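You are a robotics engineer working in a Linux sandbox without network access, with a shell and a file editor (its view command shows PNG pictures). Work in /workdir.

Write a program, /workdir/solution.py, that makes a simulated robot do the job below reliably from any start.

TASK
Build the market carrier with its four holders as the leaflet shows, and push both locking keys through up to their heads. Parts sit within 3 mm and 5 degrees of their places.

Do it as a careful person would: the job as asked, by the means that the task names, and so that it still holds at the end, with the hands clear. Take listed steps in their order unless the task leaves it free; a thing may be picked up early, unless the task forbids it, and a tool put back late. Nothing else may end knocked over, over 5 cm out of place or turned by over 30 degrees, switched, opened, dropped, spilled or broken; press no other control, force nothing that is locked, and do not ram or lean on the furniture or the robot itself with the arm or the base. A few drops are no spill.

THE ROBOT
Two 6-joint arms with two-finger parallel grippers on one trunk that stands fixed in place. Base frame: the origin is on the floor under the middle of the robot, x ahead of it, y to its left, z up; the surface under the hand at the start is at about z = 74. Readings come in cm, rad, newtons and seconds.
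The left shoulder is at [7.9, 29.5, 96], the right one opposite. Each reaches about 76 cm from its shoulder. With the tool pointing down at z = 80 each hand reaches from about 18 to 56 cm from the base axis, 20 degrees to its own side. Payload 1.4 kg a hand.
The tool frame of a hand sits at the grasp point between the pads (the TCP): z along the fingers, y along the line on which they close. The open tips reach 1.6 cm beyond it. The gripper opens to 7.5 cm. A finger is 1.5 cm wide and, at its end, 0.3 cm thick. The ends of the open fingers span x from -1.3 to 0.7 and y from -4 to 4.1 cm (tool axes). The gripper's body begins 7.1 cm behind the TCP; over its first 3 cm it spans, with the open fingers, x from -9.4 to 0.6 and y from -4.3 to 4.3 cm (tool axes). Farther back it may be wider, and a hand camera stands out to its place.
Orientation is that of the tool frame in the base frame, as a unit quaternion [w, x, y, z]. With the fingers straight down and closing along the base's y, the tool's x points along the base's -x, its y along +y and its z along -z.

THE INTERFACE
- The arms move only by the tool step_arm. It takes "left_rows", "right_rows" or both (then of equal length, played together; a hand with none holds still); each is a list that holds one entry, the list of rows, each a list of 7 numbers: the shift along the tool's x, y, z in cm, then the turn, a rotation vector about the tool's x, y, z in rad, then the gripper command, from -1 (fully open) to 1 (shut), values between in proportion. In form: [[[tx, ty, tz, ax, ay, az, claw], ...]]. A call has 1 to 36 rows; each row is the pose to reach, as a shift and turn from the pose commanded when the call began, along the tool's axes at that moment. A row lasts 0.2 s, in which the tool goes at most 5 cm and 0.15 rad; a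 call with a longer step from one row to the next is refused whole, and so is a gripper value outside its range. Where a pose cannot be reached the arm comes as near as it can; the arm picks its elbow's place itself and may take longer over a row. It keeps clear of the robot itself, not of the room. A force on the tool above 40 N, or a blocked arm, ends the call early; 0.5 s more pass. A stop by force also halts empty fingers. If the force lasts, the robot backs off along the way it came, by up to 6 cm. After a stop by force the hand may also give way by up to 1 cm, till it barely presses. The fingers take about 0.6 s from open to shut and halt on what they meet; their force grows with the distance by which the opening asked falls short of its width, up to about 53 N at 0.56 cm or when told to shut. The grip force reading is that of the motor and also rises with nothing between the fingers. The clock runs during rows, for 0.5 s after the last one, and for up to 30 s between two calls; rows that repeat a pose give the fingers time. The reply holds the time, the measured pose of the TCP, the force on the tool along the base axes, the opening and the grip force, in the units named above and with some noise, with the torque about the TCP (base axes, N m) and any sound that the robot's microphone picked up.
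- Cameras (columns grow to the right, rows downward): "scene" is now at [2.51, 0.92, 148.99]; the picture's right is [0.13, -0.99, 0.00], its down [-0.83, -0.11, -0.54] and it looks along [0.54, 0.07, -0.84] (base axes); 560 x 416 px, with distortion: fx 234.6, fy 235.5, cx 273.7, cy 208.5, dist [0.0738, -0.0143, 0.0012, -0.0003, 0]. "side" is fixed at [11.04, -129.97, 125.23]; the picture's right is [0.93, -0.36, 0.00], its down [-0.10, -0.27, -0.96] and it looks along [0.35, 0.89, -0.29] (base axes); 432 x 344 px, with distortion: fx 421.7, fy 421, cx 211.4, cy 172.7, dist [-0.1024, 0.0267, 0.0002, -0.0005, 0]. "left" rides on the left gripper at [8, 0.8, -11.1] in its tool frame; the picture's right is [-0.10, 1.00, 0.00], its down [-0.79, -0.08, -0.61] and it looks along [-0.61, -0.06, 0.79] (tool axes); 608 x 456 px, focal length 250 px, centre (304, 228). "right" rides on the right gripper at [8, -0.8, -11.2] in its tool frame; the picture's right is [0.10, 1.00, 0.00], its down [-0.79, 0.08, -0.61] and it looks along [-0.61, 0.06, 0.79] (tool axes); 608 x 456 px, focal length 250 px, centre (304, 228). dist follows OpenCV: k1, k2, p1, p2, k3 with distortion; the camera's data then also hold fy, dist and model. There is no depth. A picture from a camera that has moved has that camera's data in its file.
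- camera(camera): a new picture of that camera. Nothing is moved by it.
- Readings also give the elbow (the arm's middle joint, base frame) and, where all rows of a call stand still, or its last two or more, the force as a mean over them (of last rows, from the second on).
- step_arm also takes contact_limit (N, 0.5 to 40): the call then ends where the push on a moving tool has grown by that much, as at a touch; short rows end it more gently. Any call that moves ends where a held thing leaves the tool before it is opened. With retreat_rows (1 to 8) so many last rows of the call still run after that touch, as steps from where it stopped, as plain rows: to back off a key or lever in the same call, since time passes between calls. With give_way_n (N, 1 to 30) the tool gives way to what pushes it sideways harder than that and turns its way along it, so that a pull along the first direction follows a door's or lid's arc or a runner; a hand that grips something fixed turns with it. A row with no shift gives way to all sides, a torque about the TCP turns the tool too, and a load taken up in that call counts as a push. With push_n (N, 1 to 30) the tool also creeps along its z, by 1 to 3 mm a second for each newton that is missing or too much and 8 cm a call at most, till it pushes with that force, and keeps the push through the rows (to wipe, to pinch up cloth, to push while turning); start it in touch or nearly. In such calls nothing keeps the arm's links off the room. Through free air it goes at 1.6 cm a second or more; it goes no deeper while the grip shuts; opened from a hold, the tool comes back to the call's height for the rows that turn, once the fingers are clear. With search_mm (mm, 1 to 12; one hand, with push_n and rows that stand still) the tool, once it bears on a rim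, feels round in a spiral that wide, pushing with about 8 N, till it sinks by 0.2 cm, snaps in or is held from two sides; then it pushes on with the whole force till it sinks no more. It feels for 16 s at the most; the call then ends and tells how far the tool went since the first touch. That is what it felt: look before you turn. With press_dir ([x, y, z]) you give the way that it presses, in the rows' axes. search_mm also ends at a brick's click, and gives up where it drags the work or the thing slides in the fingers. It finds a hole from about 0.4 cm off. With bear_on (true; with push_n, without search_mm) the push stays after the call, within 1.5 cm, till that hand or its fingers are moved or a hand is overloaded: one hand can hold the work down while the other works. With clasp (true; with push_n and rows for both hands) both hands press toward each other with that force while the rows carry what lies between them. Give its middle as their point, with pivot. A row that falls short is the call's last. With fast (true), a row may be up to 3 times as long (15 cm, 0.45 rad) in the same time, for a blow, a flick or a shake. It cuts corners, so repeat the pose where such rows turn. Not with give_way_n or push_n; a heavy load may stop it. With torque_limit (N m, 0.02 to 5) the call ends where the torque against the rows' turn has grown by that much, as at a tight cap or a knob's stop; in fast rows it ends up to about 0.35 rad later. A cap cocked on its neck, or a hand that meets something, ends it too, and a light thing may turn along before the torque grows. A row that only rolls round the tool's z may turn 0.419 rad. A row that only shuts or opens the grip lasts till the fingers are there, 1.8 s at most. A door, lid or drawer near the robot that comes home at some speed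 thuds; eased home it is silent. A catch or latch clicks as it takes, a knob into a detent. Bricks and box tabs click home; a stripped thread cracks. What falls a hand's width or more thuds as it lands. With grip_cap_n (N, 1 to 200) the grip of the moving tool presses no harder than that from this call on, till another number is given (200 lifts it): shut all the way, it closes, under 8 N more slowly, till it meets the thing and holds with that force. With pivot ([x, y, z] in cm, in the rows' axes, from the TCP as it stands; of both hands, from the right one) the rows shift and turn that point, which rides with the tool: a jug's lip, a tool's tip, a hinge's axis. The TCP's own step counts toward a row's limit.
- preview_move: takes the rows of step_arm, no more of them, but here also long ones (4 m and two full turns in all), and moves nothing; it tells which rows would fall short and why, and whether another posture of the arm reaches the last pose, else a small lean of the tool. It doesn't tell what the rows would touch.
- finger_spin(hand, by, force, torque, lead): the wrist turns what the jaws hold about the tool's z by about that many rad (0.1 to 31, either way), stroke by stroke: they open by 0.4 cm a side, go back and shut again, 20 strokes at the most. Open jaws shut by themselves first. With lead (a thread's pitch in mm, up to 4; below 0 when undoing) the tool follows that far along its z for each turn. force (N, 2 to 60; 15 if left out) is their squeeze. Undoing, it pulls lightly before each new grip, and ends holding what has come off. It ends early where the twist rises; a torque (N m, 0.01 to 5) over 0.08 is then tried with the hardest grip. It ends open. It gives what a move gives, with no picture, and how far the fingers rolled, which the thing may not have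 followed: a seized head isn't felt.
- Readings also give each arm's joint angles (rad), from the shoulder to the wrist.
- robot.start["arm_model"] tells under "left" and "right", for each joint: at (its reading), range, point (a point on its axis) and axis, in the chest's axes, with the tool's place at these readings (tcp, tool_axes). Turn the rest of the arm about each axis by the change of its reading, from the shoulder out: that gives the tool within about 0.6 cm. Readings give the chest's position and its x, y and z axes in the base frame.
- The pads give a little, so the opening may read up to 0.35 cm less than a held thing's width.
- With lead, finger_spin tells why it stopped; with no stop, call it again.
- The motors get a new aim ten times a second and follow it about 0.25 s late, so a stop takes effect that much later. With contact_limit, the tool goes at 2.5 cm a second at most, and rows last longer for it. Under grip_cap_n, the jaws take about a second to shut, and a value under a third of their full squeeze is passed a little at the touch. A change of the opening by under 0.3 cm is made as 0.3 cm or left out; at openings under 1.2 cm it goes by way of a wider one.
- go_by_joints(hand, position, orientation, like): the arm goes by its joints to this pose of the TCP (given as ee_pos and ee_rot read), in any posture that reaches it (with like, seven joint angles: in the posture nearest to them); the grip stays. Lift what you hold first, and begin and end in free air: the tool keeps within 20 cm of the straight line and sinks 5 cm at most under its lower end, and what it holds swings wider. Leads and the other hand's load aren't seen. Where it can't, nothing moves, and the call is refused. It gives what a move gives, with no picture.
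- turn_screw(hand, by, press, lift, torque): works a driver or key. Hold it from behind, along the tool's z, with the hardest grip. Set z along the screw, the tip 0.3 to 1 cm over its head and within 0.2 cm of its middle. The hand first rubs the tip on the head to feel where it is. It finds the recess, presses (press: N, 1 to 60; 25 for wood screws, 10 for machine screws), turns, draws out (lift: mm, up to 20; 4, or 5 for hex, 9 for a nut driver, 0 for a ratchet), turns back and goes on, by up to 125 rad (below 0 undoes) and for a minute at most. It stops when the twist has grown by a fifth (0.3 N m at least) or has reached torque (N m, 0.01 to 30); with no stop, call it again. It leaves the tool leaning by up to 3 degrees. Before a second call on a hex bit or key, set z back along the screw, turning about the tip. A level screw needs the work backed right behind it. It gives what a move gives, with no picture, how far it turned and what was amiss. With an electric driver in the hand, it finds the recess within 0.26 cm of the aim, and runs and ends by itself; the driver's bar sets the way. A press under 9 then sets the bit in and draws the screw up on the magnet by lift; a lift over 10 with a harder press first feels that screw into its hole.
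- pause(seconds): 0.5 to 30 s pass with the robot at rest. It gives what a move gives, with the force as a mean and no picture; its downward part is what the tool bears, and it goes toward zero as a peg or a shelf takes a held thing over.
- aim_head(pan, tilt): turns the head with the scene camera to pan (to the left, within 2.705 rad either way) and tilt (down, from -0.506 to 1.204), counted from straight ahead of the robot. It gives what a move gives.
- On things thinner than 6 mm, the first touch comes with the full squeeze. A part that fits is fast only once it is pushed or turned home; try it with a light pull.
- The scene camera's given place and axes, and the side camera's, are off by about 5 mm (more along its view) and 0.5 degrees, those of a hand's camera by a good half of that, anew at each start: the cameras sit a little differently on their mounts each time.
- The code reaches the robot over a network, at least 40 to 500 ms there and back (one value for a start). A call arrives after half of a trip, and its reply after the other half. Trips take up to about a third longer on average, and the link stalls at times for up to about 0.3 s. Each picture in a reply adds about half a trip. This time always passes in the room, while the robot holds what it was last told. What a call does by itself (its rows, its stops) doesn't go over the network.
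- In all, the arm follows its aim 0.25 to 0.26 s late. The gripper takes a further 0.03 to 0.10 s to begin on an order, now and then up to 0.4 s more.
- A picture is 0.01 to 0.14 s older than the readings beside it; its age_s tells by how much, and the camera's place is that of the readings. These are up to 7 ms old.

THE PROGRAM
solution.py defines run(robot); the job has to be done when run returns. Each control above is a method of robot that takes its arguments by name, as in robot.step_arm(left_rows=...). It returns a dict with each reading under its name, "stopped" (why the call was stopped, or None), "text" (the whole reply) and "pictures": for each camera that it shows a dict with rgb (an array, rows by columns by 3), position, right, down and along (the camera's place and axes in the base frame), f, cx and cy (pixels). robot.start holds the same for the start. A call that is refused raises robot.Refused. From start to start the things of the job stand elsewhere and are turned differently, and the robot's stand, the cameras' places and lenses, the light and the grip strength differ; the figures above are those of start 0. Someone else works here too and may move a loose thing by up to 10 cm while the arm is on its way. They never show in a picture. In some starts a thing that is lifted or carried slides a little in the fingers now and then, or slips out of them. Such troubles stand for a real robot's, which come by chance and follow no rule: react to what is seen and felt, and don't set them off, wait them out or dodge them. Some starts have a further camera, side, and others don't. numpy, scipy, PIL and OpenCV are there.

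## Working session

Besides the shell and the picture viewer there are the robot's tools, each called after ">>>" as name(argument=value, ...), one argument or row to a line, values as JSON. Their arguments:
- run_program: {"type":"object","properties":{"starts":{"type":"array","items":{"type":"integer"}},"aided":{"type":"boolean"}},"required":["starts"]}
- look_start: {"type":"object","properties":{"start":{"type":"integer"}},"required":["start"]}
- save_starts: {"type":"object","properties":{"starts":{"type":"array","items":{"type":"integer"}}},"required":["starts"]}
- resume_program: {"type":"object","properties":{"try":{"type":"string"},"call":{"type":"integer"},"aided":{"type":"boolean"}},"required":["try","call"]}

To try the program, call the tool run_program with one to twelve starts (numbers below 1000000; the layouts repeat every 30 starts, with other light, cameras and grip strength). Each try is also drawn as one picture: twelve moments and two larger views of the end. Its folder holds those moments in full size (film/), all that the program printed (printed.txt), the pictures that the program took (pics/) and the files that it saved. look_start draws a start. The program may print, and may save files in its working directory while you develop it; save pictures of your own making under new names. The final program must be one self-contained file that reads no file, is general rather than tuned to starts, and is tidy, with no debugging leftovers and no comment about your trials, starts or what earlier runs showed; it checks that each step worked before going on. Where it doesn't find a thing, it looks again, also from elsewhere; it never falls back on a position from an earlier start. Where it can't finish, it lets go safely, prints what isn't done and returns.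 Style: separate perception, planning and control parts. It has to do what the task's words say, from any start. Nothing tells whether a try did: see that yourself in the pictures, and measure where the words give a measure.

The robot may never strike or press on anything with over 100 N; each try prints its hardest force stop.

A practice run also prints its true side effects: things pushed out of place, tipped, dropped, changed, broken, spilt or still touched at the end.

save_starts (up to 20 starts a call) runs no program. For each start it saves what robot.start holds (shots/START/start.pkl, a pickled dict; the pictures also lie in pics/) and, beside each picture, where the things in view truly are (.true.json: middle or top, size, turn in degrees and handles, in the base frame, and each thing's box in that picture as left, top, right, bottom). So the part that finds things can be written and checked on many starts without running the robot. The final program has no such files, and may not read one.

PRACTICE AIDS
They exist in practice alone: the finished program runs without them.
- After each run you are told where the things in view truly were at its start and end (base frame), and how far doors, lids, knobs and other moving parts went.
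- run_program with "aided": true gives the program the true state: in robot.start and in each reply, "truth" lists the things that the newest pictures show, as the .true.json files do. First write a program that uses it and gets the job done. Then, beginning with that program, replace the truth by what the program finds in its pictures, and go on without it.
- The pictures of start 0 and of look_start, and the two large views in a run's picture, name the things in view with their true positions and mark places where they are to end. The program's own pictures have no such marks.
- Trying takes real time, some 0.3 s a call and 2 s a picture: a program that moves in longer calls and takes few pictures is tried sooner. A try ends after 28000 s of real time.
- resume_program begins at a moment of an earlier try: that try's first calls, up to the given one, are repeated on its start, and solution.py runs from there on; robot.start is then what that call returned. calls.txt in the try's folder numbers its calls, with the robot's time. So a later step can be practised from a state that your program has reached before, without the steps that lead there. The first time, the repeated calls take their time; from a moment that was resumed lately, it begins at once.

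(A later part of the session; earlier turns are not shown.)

```bash
cd /workdir && wc -l src/*.py *.py && cat cat.py edit.py && cat src/a_geometry.py src/b_arm.py
```

```text
   118 src/a_geometry.py
   175 src/b_arm.py
    97 src/c0_shape.py
   164 src/c1_kit.py
   216 src/d0_vision.py
   234 src/d1_scene.py
   155 src/d2_finder.py
    69 src/d3_stock.py
   140 src/e0_collision.py
    58 src/e1_grasps.py
    93 src/e1b_seats.py
   210 src/e2_planner.py
   202 src/f0_arm.py
    85 src/g0_survey.py
   139 src/g1_handling.py
    27 src/g2_job.py
    23 b1.py
    23 b2.py
    20 b3.py
    34 b4.py
    23 cal0.py
     7 cat.py
    21 chk.py
    84 ctl0.py
    10 d1.py
    16 d2.py
    13 d3.py
     8 d4.py
    58 dev.py
    59 dfit.py
    34 dims.py
   147 e.py
    60 ed.py
     9 edit.py
   105 exp_base.py
    20 fake.py
    19 fl1.py
    24 fl2.py
    23 gr.py
     9 grmodel.py
    19 k1.py
    32 kfit.py
    17 kfit2.py
    42 kin.py
     7 l1.py
    12 l2.py
  2206 lib.py
     9 m1.py
    13 m2.py
    27 m3.py
    22 m4.py
    16 main0.py
    13 mont.py
    21 off.py
    31 p1.py
    10 p2.py
    16 p3.py
    14 plot.py
    19 room.py
    24 rs.py
    14 s1.py
    28 s2.py
    10 s3.py
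   523 sol_survey.py
  2281 solution.py
    29 sv.py
     7 t.py
    17 t1.py
    10 t2.py
    17 t3.py
    37 tools.py
     5 up.py
  8579 total
import glob,sys
def source(upto='z'):
    return '\n\n'.join(open(f).read().strip('\n')+'\n' for f in sorted(glob.glob('/workdir/src/*.py')) if f.split('/')[-1]<upto)
if __name__=='__main__':
    open('/workdir/lib.py','w').write(source())
    extra=''.join('\n\n'+open(f).read() for f in sys.argv[1:])
    open('/workdir/solution.py','w').write(source()+extra)
def sub(p,*pairs):
    p='/workdir/src/'+p if not p.startswith('/') else p; s=open(p).read()
    for a,b in pairs:
        assert a in s,(p,a)
        s=s.replace(a,b)
    open(p,'w').write(s)
def between(p,a,b,new):
    p='/workdir/src/'+p if not p.startswith('/') else p; s=open(p).read(); i=s.index(a); j=s.index(b,i) if b else len(s)
    open(p,'w').write(s[:i]+new+s[j:])
"""Builds the market carrier from its kit with two arms and their cameras.

Lengths are in cm and angles in rad. Poses are 4 x 4 matrices in the base frame.
The sections are: geometry, the arm's model, the parts' shapes, perception, planning,
control, and the job itself.
"""
import contextlib
import dataclasses
import functools
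import itertools

import cv2
import numpy as np
from scipy.spatial import ConvexHull
from scipy.spatial.transform import Rotation

# ======================================================================================
# Geometry
# ======================================================================================

EYE = np.eye(4)
UP = np.array([0.0, 0.0, 1.0])


def pose(rot=None, pos=(0, 0, 0)):
    out = np.eye(4)
    if rot is not None:
        out[:3, :3] = rot
    out[:3, 3] = pos
    return out


def shift(x=0.0, y=0.0, z=0.0):
    return pose(pos=(x, y, z))


def turn(axis, angle, pos=(0, 0, 0)):
    """Pose(s) at pos, turned by angle about coordinate axis 0, 1 or 2."""
    angle = np.asarray(angle, float)
    out = np.zeros(angle.shape + (4, 4))
    i, j = (axis + 1) % 3, (axis + 2) % 3
    out[..., axis, axis] = out[..., 3, 3] = 1
    out[..., i, i] = out[..., j, j] = np.cos(angle)
    out[..., j, i] = np.sin(angle)
    out[..., i, j] = -out[..., j, i]
    out[..., :3, 3] = pos
    return out


def inverse(T):
    out = np.zeros_like(T)
    out[..., :3, :3] = np.swapaxes(T[..., :3, :3], -1, -2)
    out[..., :3, 3] = -(out[..., :3, :3] @ T[..., :3, 3:])[..., 0]
    out[..., 3, 3] = 1
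    return out


def apply(T, points):
    """Points (n, 3) moved by one pose or by each of a stack of poses."""
    points = np.asarray(points, float)
    if points.ndim == 1:
        return T[..., :3, :3] @ points + T[..., :3, 3]
    return points @ np.swapaxes(T[..., :3, :3], -1, -2) + T[..., None, :3, 3]


def from_vector(v):
    """Pose(s) from a shift and a rotation vector."""
    v = np.asarray(v, float)
    out = turn(2, np.zeros(v.shape[:-1]), v[..., :3])
    out[..., :3, :3] = Rotation.from_rotvec(v[..., 3:]).as_matrix()
    return out


def to_vector(T):
    return np.concatenate([T[..., :3, 3], Rotation.from_matrix(T[..., :3, :3]).as_rotvec()], -1)


def separation(A, B):
    """Distance and angle between two poses."""
    v = to_vector(inverse(A) @ B)
    return np.linalg.norm(v[:3]), np.linalg.norm(v[3:])


def blend(A, B, t):
    return A @ from_vector(np.multiply.outer(t, to_vector(inverse(A) @ B)))


def lines(stops, step):
    """Poses about a step apart on straight lines through the stops, from beyond the first."""
    out = []
    for A, B in zip(stops, stops[1:]):
        distance, angle = separation(A, B)
        count = int(max(distance, 15 * angle) / step) + 1
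        out += list(blend(A, B, np.arange(1, count + 1) / count))
    return np.array(out)


def adjoint(T):
    """Maps a small motion given in the axes of T to the outer frame."""
    out = np.zeros((6, 6))
    out[:3, :3] = out[3:, 3:] = T[:3, :3]
    out[:3, 3:] = np.cross(T[:3, 3], T[:3, :3], axisb=0, axisc=0)
    return out


def unit(v):
    v = np.asarray(v, float)
    return v / (np.linalg.norm(v, axis=-1, keepdims=True) + 1e-12)


def heading(T):
    return np.arctan2(T[1, 0], T[0, 0])


def wrap(angle, period=2 * np.pi):
    return (angle + period / 2) % period - period / 2


# ======================================================================================
# The arm's model
# ======================================================================================

SIDE = {"left": 1, "right": -1}
OTHER = {"left": "right", "right": "left"}
Q_LOW = np.array([-2.583, -1.536, 0.40, -1.536, 0.035, -2.059])
Q_HIGH = np.array([3.019, 2.059, 3.054, 1.536, 3.107, 2.059])
FULL_GAP = 7.5
TOOL_DOWN = pose(np.diag([-1.0, 1.0, -1.0]))


def link_poses(side, q):
    """Nominal poses of upper arm, forearm, wrist and tool for joint angles (..., 6)."""
    q = np.asarray(q, float)
    upper = turn(2, -side * q[..., 0], (6, 30 * side, 96)) @ turn(1, q[..., 1], (2, 0, 0))
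    fore = upper @ turn(1, q[..., 2], (0, 0, 26.4))
    wrist = fore @ turn(1, q[..., 3], (-6, 0, 24.5))
    tool = (wrist @ turn(0, -side * (q[..., 4] - np.pi / 2), (0, 0, 7.4))
            @ turn(2, -side * q[..., 5]) @ shift(4.4, 0, 16.65))
    return upper, fore, wrist, tool


def joint_angles(side, T):
    """Nominal joint angles for tool poses (..., 4, 4); NaN where out of reach."""
    w = apply(T, (-4.4, 0, -16.65)) - (6, 30 * side, 96)
    azimuth = np.arctan2(w[..., 1], w[..., 0])
    local = turn(2, -azimuth) @ T
    pitch = (np.arctan2(local[..., 0, 2], local[..., 2, 2]) + 0.5) % (2 * np.pi) - 0.5
    swing = np.arcsin(np.clip(-local[..., 1, 2], -1, 1))
    out = np.hypot(w[..., 0], w[..., 1]) - 2 - 7.4 * np.sin(pitch)
    up = w[..., 2] - 7.4 * np.cos(pitch)
    a, b, crank = 26.4, np.hypot(24.5, 6), np.arctan2(6, 24.5)
    cosine = (out ** 2 + up ** 2 - a * a - b * b) / (2 * a * b)
    bend = np.arccos(np.where(np.abs(cosine) <= 1, cosine, np.nan))
    shoulder = np.arctan2(out, up) - np.arctan2(b * np.sin(bend), a + b * np.cos(bend))
    rest = turn(0, -swing) @ turn(1, -pitch) @ local
    roll = np.arctan2(rest[..., 1, 0], rest[..., 0, 0])
    return np.stack([-side * azimuth, shoulder, bend + crank, pitch - shoulder - bend - crank,
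                     np.pi / 2 - side * swing, -side * roll], -1)


def limit_margin(q):
    """How far the joints are from their nearest end; negative where out of reach."""
    return np.nan_to_num(np.minimum(q - Q_LOW, Q_HIGH - q).min(-1), nan=-1.0)


LEVERS = np.array([55.0, 55.0, 45.0, 28.0, 22.0, 14.0])


def travel(a, b):
    """About how far (cm) the hand's outermost points go between two postures."""
    return np.linalg.norm((np.asarray(b) - a) * LEVERS, axis=-1)


def gravity_torques(q):
    """Approximate torques (N m) that the arm's weight puts on its joints."""
    pitch = q[..., 1] + q[..., 2] + q[..., 3]
    swing = q[..., 4] - np.pi / 2
    wrist = (0.95 + 0.45 * np.cos(swing)) * np.sin(pitch)
    elbow = wrist + 4.6 * np.sin(q[..., 1] + q[..., 2] - 0.27)
    shoulder = elbow + 8.0 * np.sin(q[..., 1])
    zero = np.zeros_like(pitch)
    return np.stack([zero, shoulder, elbow, wrist, 0.45 * np.sin(swing) * np.cos(pitch), zero], -1)


def joint_twists(side, q):
    """The tool's nominal motion in the base frame (rows) for each joint (columns)."""
    upper, fore, wrist, tool = link_poses(side, q)
    foot, centre = np.broadcast_to(shift(6, 30 * side), upper.shape), wrist @ shift(z=7.4)
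    points = np.stack([T[..., :3, 3] for T in (foot, upper, fore, wrist, centre, centre)], -1)
    axes = np.stack([-side * foot[..., :3, 2], *[upper[..., :3, 1]] * 3, -side * wrist[..., :3, 0], -side * tool[..., :3, 2]], -1)
    return np.concatenate([np.cross(points, axes, axis=-2), axes], -2)


class ArmModel:
    """Where an arm truly is for given motor angles.

    The errors are a shift and turn of the whole arm, the joints' zeros, their sag under load,
    their play, the camera's seat on the hand, and a small rest that drifts with the posture.
    The first acts through the joints, by MOST_BEND at the most, and so fades near full stretch.
    Perception estimates them as the work goes on.
    """

    WHOLE, ZERO, SAG, PLAY, SEAT, DRIFT = (slice(i, i + 6) for i in range(0, 36, 6))
    MOST_BEND = 0.11
    SPREAD = np.r_[0.8, 0.7, 0.5, 0.012, 0.016, 0.018,
                   0.015, 0.015, 0.015, 0.035, 0.035, 0.06,
                   1e-6, 0.002, 0.002, 0.012, 0.015, 1e-6,
                   [0.001] * 6,
                   0.25, 0.25, 0.25, 0.004, 0.004, 0.004,
                   0.0014, 0.0012, 0.0014, 0.0016, 0.0016, 0.0018]

    def __init__(self, hand, camera_seat):
        self.side = SIDE[hand]
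        self.nominal_seat = camera_seat
        self.to_base = adjoint(shift(6, 30 * self.side, 90))
        self.errors = np.zeros(36)
        self.errors[self.PLAY] = (-0.002, -0.001, 0, 0, 0, 0)

    def bend(self, q, drive, errors):
        """True less motor angles; drive is the side, -1 to 1, on which each joint's play is taken up."""
        twists = joint_twists(self.side, np.clip(np.nan_to_num(q), Q_LOW, Q_HIGH))
        motion = np.broadcast_arrays(errors[..., self.WHOLE] @ self.to_base.T, q)[0]
        whole = np.linalg.solve(twists, motion[..., None])[..., 0]
        whole /= (1 + ((whole / self.MOST_BEND) ** 20).max(-1, keepdims=True)) ** 0.05
        whole[..., 0] += self.side * errors[..., 5]
        return (whole + errors[..., self.ZERO] + errors[..., self.DRIFT] + errors[..., self.PLAY] * drive
                + errors[..., self.SAG] * gravity_torques(q))

    def seat(self):
        """The camera's pose in the tool frame."""
        return self.nominal_seat @ from_vector(self.errors[self.SEAT])

    def links(self, q, drive=0.0):
        return link_poses(self.side, q + self.bend(q, drive, self.errors))

    def tool(self, q, drive=0.0):
        return self.links(q, drive)[3]

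    def solve(self, T, drive=0.0):
        """Motor angles that put the tool truly at T."""
        true = joint_angles(self.side, T)
        q, near = true.copy(), limit_margin(true) > -0.25
        drive = np.broadcast_to(drive, q.shape)[near]
        for _ in range(4):
            q[near] = true[near] - self.bend(q[near], drive, self.errors)
        return q

    def twists(self, q):
        """The tool's motion in the base frame (rows) for each joint's (columns)."""
        return to_vector(self.tool(q + 1e-5 * np.eye(6)) @ inverse(self.tool(q))).T * 1e5

    def sensitivity(self, q, drive):
        """The tool's motion in the base frame (rows) for each of the errors (columns)."""
        bends = self.bend(q, drive, self.errors + 1e-5 * np.eye(37, 36))
        return joint_twists(self.side, q + bends[36]) @ (bends[:36] - bends[36]).T * 1e5


PAD_MIDDLE = np.array([-0.25, 0.0, 0.8])

# A finger's outline: at each z of the tool, the x of its back edge and its thickness.
FINGER_OUTLINE = np.array([(1.42, -0.9, 0.36), (1.0, -1.1, 0.42), (0.5, -1.35, 0.5),
                           (-0.1, -1.7, 0.66), (-0.9, -2.2, 0.9), (-1.9, -2.8, 1.3),
                           (-3.1, -3.8, 1.8), (-4.5, -5.6, 2.3), (-6.1, -8.9, 2.6)])


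def finger_spheres():
    """Spheres (x, y, z, radius) that fill the +y finger, with its pad at y = 0."""
    out = []
    for z, back, thick in FINGER_OUTLINE:
        radius = thick / 2
        first, last = 0.65 - radius, back + radius - 0.1
        for x in np.linspace(first, last, int((first - last) / max(1.3 * radius, 0.4)) + 2):
            out.append((x, radius, z, radius))
    return np.array(out)


FINGER = finger_spheres()
PALM = np.array([(x, y, -8.3, 1.7) for x in (-0.9, -3.2, -5.6, -7.9) for y in (-3.2, -1.1, 1.1, 3.2)]
                + [(-4.4, 0, z, 3.3) for z in (-11.5, -14, -16.5)]
                + [(-7.3, y, -10.6, 1.7) for y in (-1.5, 1.5)]
                + [(x, 0, -12.0, 1.0) for x in (0, 1.6, 3.2, 4.8, 6.4)]
                + [(8.9, 0, -12.2, 2.4)])
LIMB_SPHERES = [np.array([(0, 0, z, 4.6) for z in (12, 17, 22)] + [(0, 0, 26.4, 5.6)]),
                np.array([(-6, 0, z, 3.7) for z in (2, 6, 10, 14, 18, 21)] + [(-6, 0, 24.5, 4.8)]),
                np.array([(0, 0, 7.4, 3.7), (-6.5, 0, 7.4, 4.2), (-4, 0, 3, 4.0)])]


def hand_spheres(gap):
    """Spheres of the hand in the tool frame, the fingers first."""
    finger = FINGER + (0, gap / 2, 0, 0)
    return np.vstack([finger, finger * (1, -1, 1, 1), PALM])
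```

```bash
cd /workdir && cat src/c0_shape.py src/c1_kit.py
```

```text
# ======================================================================================
# The parts' shapes
# ======================================================================================

def both(half, middle=0.0):
    return middle - half, middle + half


def cuboid(x, y, z):
    return np.array(list(itertools.product(x, y, z)), float)


def frustum(low_half, low, high_half, high):
    return np.vstack([cuboid(both(low_half[0]), both(low_half[1]), [low]),
                      cuboid(both(high_half[0]), both(high_half[1]), [high])])


def carved(bounds, holes):
    """Cuboids that together make up a cuboid less the holes; all are given by their bounds."""
    pieces = [np.array(bounds, float)]
    for hole in np.array(holes, float):
        whole, pieces = pieces, []
        for piece in whole:
            if np.any(piece[:, 0] >= hole[:, 1]) or np.any(piece[:, 1] <= hole[:, 0]):
                pieces.append(piece)
                continue
            for axis, end in itertools.product((2, 1, 0), (0, 1)):
                if piece[axis, 0] < hole[axis, end] < piece[axis, 1]:
                    pieces.append(piece.copy())
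                    pieces[-1][axis, 1 - end] = piece[axis, end] = hole[axis, end]
    return [cuboid(*piece) for piece in pieces]


def faces(corners):
    """Planes (normal, offset) of the corners' convex hull, with the normals pointing out."""
    planes = ConvexHull(corners).equations
    same = np.abs(planes[:, None] - planes).max(2) < 1e-4
    return planes[same.argmax(1) == np.arange(len(planes))]


class Solid:
    """A body made of convex pieces, each given by its corners."""

    def __init__(self, pieces):
        self.pieces = pieces
        planes = [faces(corners) for corners in pieces]
        most = max(len(p) for p in planes)
        self.planes = np.array([np.resize(p, (most, 4)) for p in planes], np.float32)
        self.bounds = np.array([(corners.min(0), corners.max(0)) for corners in pieces])
        self.corners = np.vstack(pieces)
        self.low, self.high = self.corners.min(0), self.corners.max(0)
        self.middle = (self.low + self.high) / 2
        self.radius = np.linalg.norm(self.high - self.middle)

    def heights(self, points):
        return np.moveaxis(self.planes[..., :3] @ points.T.astype(np.float32), -1, 0) + self.planes[..., 3]

    def distance(self, points):
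        """About how far the points lie outside; negative inside."""
        beyond = np.maximum(self.bounds[:, 0] - points[:, None], points[:, None] - self.bounds[:, 1])
        from_bounds = np.linalg.norm(np.maximum(beyond, 0), axis=2) + np.minimum(beyond.max(2), 0)
        return np.maximum(self.heights(points).max(2), from_bounds).min(1)

    def entry(self, eye, points, margin=-0.01):
        """The share of each way from the eye to a point at which it enters the grown body, or inf."""
        rays = points - eye
        along = np.clip(rays @ (self.middle - eye) / (rays * rays).sum(1), 0, 1)
        near = np.linalg.norm(eye + along[:, None] * rays - self.middle, axis=1) < self.radius + 2 * abs(margin)
        out = np.full(len(points), np.inf)
        if near.any():
            first, last = self.heights(eye[None]) - margin, self.heights(points[near]) - margin
            rise = last - first
            crossing = -first / np.where(rise == 0, 1e-9, rise)
            enter = np.maximum(np.where(rise < 0, crossing, 0).max(2), 0)
            leave = np.minimum(np.where(rise >= 0, crossing, 1).min(2), 1)
            out[near] = np.where(enter < leave, enter, np.inf).min(1)
        return out

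    def creases(self, step):
        """Points along the body's edges, and the edges' directions there."""
        points, directions = [], []
        for corners in self.pieces:
            planes = faces(corners)
            on = np.abs(corners @ planes[:, :3].T + planes[:, 3]) < 1e-3
            for i, j in itertools.combinations(range(len(corners)), 2):
                length = np.linalg.norm(corners[j] - corners[i])
                if (on[i] & on[j]).sum() >= 2 and length > 0.25:
                    count = int(length / step) + 1
                    t = 0.5 + (np.arange(count) + 0.5 - count / 2) / count * (length - 0.15) / length
                    points.append(corners[i] + t[:, None] * (corners[j] - corners[i]))
                    directions.append(np.tile((corners[j] - corners[i]) / length, (count, 1)))
        points, directions = np.vstack(points), np.vstack(directions)
        across = unit(np.cross(directions, (0.31, 0.53, 0.79)))
        filled = np.mean([self.distance(points + 0.02 * (np.cos(a) * across + np.sin(a) * np.cross(directions, across))) < 0
                          for a in np.arange(36) * np.pi / 18], 0)
        keep = (np.abs(filled - 0.5) > 0.06) & (filled < 0.92)
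        return points[keep], directions[keep]
def span(x0, x1, y0, y1, z0, z1):
    """A box as (pose, half sizes) from its bounds."""
    low, high = np.array([x0, y0, z0], float), np.array([x1, y1, z1], float)
    return pose(pos=(low + high) / 2), (high - low) / 2


def box_around(corners):
    return span(*np.c_[corners.min(0), corners.max(0)].ravel())


def box_solid(boxes):
    return Solid([apply(T, cuboid(*map(both, half))) for T, half in boxes])


def spread_out(points, count):
    """Indices of so many of the points, each as far as can be from those before it."""
    distances = np.linalg.norm(points - points.mean(0), axis=1)
    chosen = [distances.argmin()]
    distances = np.full(len(points), np.inf)
    for _ in range(min(count, len(points)) - 1):
        distances = np.minimum(distances, np.linalg.norm(points - points[chosen[-1]], axis=1))
        chosen.append(distances.argmax())
    return np.array(chosen)


HALF_TURN = turn(2, np.pi)
ON_SIDE, ON_HEAD, ON_END = turn(0, np.pi / 2), turn(0, np.pi), turn(1, -np.pi / 2)


class Shape(Solid):
    """A kind of part: its edges to see it by, and its bulk to keep clear of.

    A part stands on z = 0 of its own frame. Falls are the other ways in which it can lie.
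    """

    def __init__(self, pieces, falls=(), boxes=None, twins=(EYE, HALF_TURN)):
        super().__init__(pieces)
        self.twins = twins
        self.boxes = boxes or [box_around(self.corners)]
        self.edges, self.directions = self.creases(min(0.45, self.radius / 14))
        picks = np.random.default_rng(0).uniform(self.low, self.high, (3000, 3))
        depths = self.distance(picks)
        self.weight = 0.006 * np.prod(self.high - self.low) * (depths < 0).mean()
        inner = picks[depths < 0.5 * depths.min()]
        self.inner = inner[spread_out(inner, 30)]
        outline = self.edges[spread_out(self.edges, int(8 * self.radius) + 20)]
        self.spheres = np.c_[outline, np.full(len(outline), 0.15)]
        self.rests = [self.laid(T) for T in (EYE, *falls)]
        self.stable = [T for T in self.rests if self.steadiness(T) > 0.13]

    def laid(self, T):
        """The pose T, lifted so that the part touches z = 0."""
        return shift(z=-apply(T, self.corners)[:, 2].min()) @ T

    def steadiness(self, T):
        """The half width of the foot on which the part stands in the pose T, over the height of its middle."""
        corners = apply(T, self.corners)
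        return np.ptp(corners[corners[:, 2] < 0.05, :2], axis=0).min() / 2 / apply(T, self.middle)[2]

    def at_rest(self, T, level):
        """The pose nearest to T in which the part rests on a surface at this height."""
        rest = max((r @ twin for r in self.rests for twin in self.twins), key=lambda r: r[2, :3] @ T[2, :3])
        out = turn(2, heading(T @ inverse(rest)), (0, 0, level)) @ rest
        out[:2, 3] += (apply(T, self.middle) - apply(out, self.middle))[:2]
        return out


CORNERS = list(itertools.product((-1, 1), (-1, 1)))
FLOOR_TOP, SEAT_U, SEAT_V, MORTISE_U, GROOVE_V = 1.8, 5.6, 5.0, 11.8, 9.4
RACK_SLOT_STEP, RACK_CARD = 4.2, (-14.8, 6.3, 1.4)


def floor_pieces():
    grooves = [(both(10.675), both(0.425, k * GROOVE_V), (1.0, 3)) for k in (-1, 0, 1)]
    sockets = [(both(1.535, i * SEAT_U), both(1.535, j * SEAT_V), (0.75, 3)) for i, j in CORNERS]
    mortises = [(both(0.735, i * MORTISE_U), both(1.53), (0.5, 3)) for i in (-1, 1)]
    return carved((both(13.7), both(10.8), (0, FLOOR_TOP)), grooves + sockets + mortises)


def rack_pieces():
    slots = [(both(10.78), both(0.475, k * RACK_SLOT_STEP), (1.0, 3)) for k in range(4)]
    mortises = [(both(1.58, x), both(0.78, -5.6), (1.2, 3)) for x in (-4.0, 6.1)]
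    card = (both(0.16, RACK_CARD[0]), both(3.15, RACK_CARD[1]), (RACK_CARD[2], 3))
    return carved(((-16.5, 12.1), (-7.8, 14.6), (0, 2.4)), slots + mortises + [card])


def holder_half(z):
    """Outer half length and half width of a holder at this height."""
    return np.array([3.53 + 0.081 * z, 3.09 + 0.061 * z])


def holder_pieces():
    """Four tapering walls, each with a notch in its top and bottom edge."""
    wall, top, pieces = 0.71, 15.8, []
    for axis, inset, notches in [(1, 0.0, [(1.7, 1.2, 2.95, 0.0), (2.66, 14.5, 4.19, top)]),
                                 (0, wall, [(0.9, 1.5, 2.2, 0.0), (1.65, 14.7, 2.98, top)])]:
        def end(z):
            return holder_half(z)[1 - axis] - inset, z

        outlines = [[(k * end(z)[0], z) for k in (-1, 1) for _, z, _, _ in notches]]
        outlines += [[(k * s, z) for s, z in [(s0, z0), end(z0), end(z1), (s1, z1)]]
                     for k in (-1, 1) for s0, z0, s1, z1 in notches]
        for side, outline in itertools.product((-1, 1), outlines):
            corners = np.array([(side * (holder_half(z)[axis] - d), s, z) for s, z in outline for d in (0, wall)])
            pieces.append(corners[:, [axis, 1 - axis, 2]])
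    return pieces


def upright_pieces():
    tenon = carved((both(0.7), both(1.0), (19.0, 22.38)), [(both(1), both(0.44), both(0.45, 21.1))])
    return [cuboid(both(0.7), both(1.5), (0, 1.22)), cuboid(both(0.7), both(2.3), (1.22, 19.0)),
            *tenon, frustum((0.7, 1.0), 22.38, (0.5, 0.8), 22.7)]


def key_pieces():
    return [cuboid((-1.95, 0), both(0.8), (0, 1.8)), cuboid((0, 2.45), both(0.4), (0, 0.8)),
            np.vstack([cuboid([2.45], both(0.4), (0, 0.8)), cuboid([2.85], both(0.25), both(0.25, 0.4))])]


def bar_pieces():
    holes = [(both(0.755, i * MORTISE_U), both(1.05), (-1, 3)) for i in (-1, 1)]
    return carved((both(14.3), both(1.7), (0, 1.6)), holes + [(both(3.05), both(0.137), (0.6, 3))])


FLOOR = Shape(floor_pieces())
RACK = Shape(rack_pieces(), twins=(EYE,))
BLOCK = Shape([cuboid(both(1.5), both(1.5), (0, 1.0)), cuboid(both(2.65), both(2.2), (1.0, 2.84)),
               frustum((2.65, 2.2), 2.84, (2.4, 1.95), 3.2)], [ON_HEAD, ON_SIDE, ON_END])
LONG = Shape(carved((both(10.6), both(0.375), (0, 4.8)), [(both(0.45), both(1), (2.8, 6))]), [ON_SIDE, ON_HEAD])
CROSS = Shape(carved((both(10.7), both(0.37), (0, 4.0)),
                     [(both(0.45, k * GROOVE_V), both(1), (-1, 2.0)) for k in (-1, 0, 1)]), [ON_SIDE, ON_HEAD])
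HOLDER = Shape(holder_pieces(), [turn(0, np.pi / 2 - 0.061), turn(1, np.pi / 2 - 0.081), ON_HEAD],
               [span(-a, a, -b, b, z - 3.95, z) for z in (3.95, 7.9, 11.85, 15.8) for a, b in [holder_half(z)]])
UPRIGHT = Shape(upright_pieces(), [ON_END, ON_SIDE],
                [span(-0.7, 0.7, -2.3, 2.3, 0, 19.0), span(-0.7, 0.7, -1.0, 1.0, 19.0, 22.7)])
BAR = Shape(bar_pieces(), [ON_HEAD, ON_SIDE])
KEY = Shape(key_pieces(), [ON_SIDE, inverse(ON_SIDE), ON_HEAD, ON_END],
            [span(-1.95, 0, -0.8, 0.8, 0, 1.8), span(0, 2.85, -0.4, 0.4, 0, 0.8)], twins=(EYE,))
CARD = Shape([cuboid(both(3.0), both(0.1), (0, 5.0))], [ON_SIDE])

TABLE_HALF = np.array([35.0, 55.0])
TABLE = Shape([cuboid(*map(both, TABLE_HALF), (-0.3, 0))])
LEAFLET = Shape([np.vstack([cuboid((x, x + 0.15), both(21.2), [z]) for x, z in ((0, 0.35), (15.1, 26.55))])],
                boxes=[(turn(1, 0.523, (7.9, 0, 13.3)), np.array([1.0, 22.0, 16.0])), span(5, 19, -22, 22, 0, 9)])

# What stands in the rack at the start, and where.
RACK_LOAD = [(CROSS, shift(0, 0, 1.0)), *[(LONG, shift(0, k * RACK_SLOT_STEP, 1.0)) for k in (1, 2, 3)],
             (CARD, turn(2, -np.pi / 2, RACK_CARD))]
FULL_RACK = Shape(RACK.pieces + [apply(T, c) for shape, T in RACK_LOAD[:4] for c in shape.pieces], twins=(EYE,))

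# The robot's own bulk.
TRUNK = [span(-16, 16.2, -42.5, 42.5, 79, 85.7), span(0, 12.5, 24, 36, 85, 101),
         span(0, 12.5, -36, -24, 85, 101), span(-5, 4, -4.5, 4.5, 85, 160)]
LIMB_BOXES = [[span(-5, 5, -5, 5, 0, 31.5)], [span(-10.5, -1.5, -4.6, 4.6, -3, 29)],
              [span(-10.5, 4, -4, 4, -3, 11.5)],
              [span(-9.6, 1, -6.5, 6.5, -11, -4), span(-4, 1, -5.3, 5.3, -4, 1.7),
               span(-7.6, -1.2, -3.2, 3.2, -17, -11), span(-1.2, 11.2, -2.2, 2.2, -14.4, -10)]]
TRUNK_SOLID = box_solid(TRUNK[:3])
LIMB_SOLIDS = [box_solid(boxes) for boxes in LIMB_BOXES[:3]]
PALM_SOLID = box_solid([span(-9.6, 0.8, -5.2, 5.2, -11, -6.4), LIMB_BOXES[3][2]])
CAMERA_SOLID = box_solid(LIMB_BOXES[3][3:])
FINGER_SOLIDS = {side: Solid([np.vstack([cuboid((back - 0.1, 0.65), (0, side * thick), [z + 0.2 * (z > 1.2) - 0.6 * (z < -6)])
                                         for z, back, thick in FINGER_OUTLINE[[i, j]]])
                              for i, j in ((0, 3), (3, 5), (5, 7), (7, 8))]) for side in (-1, 1)}
```

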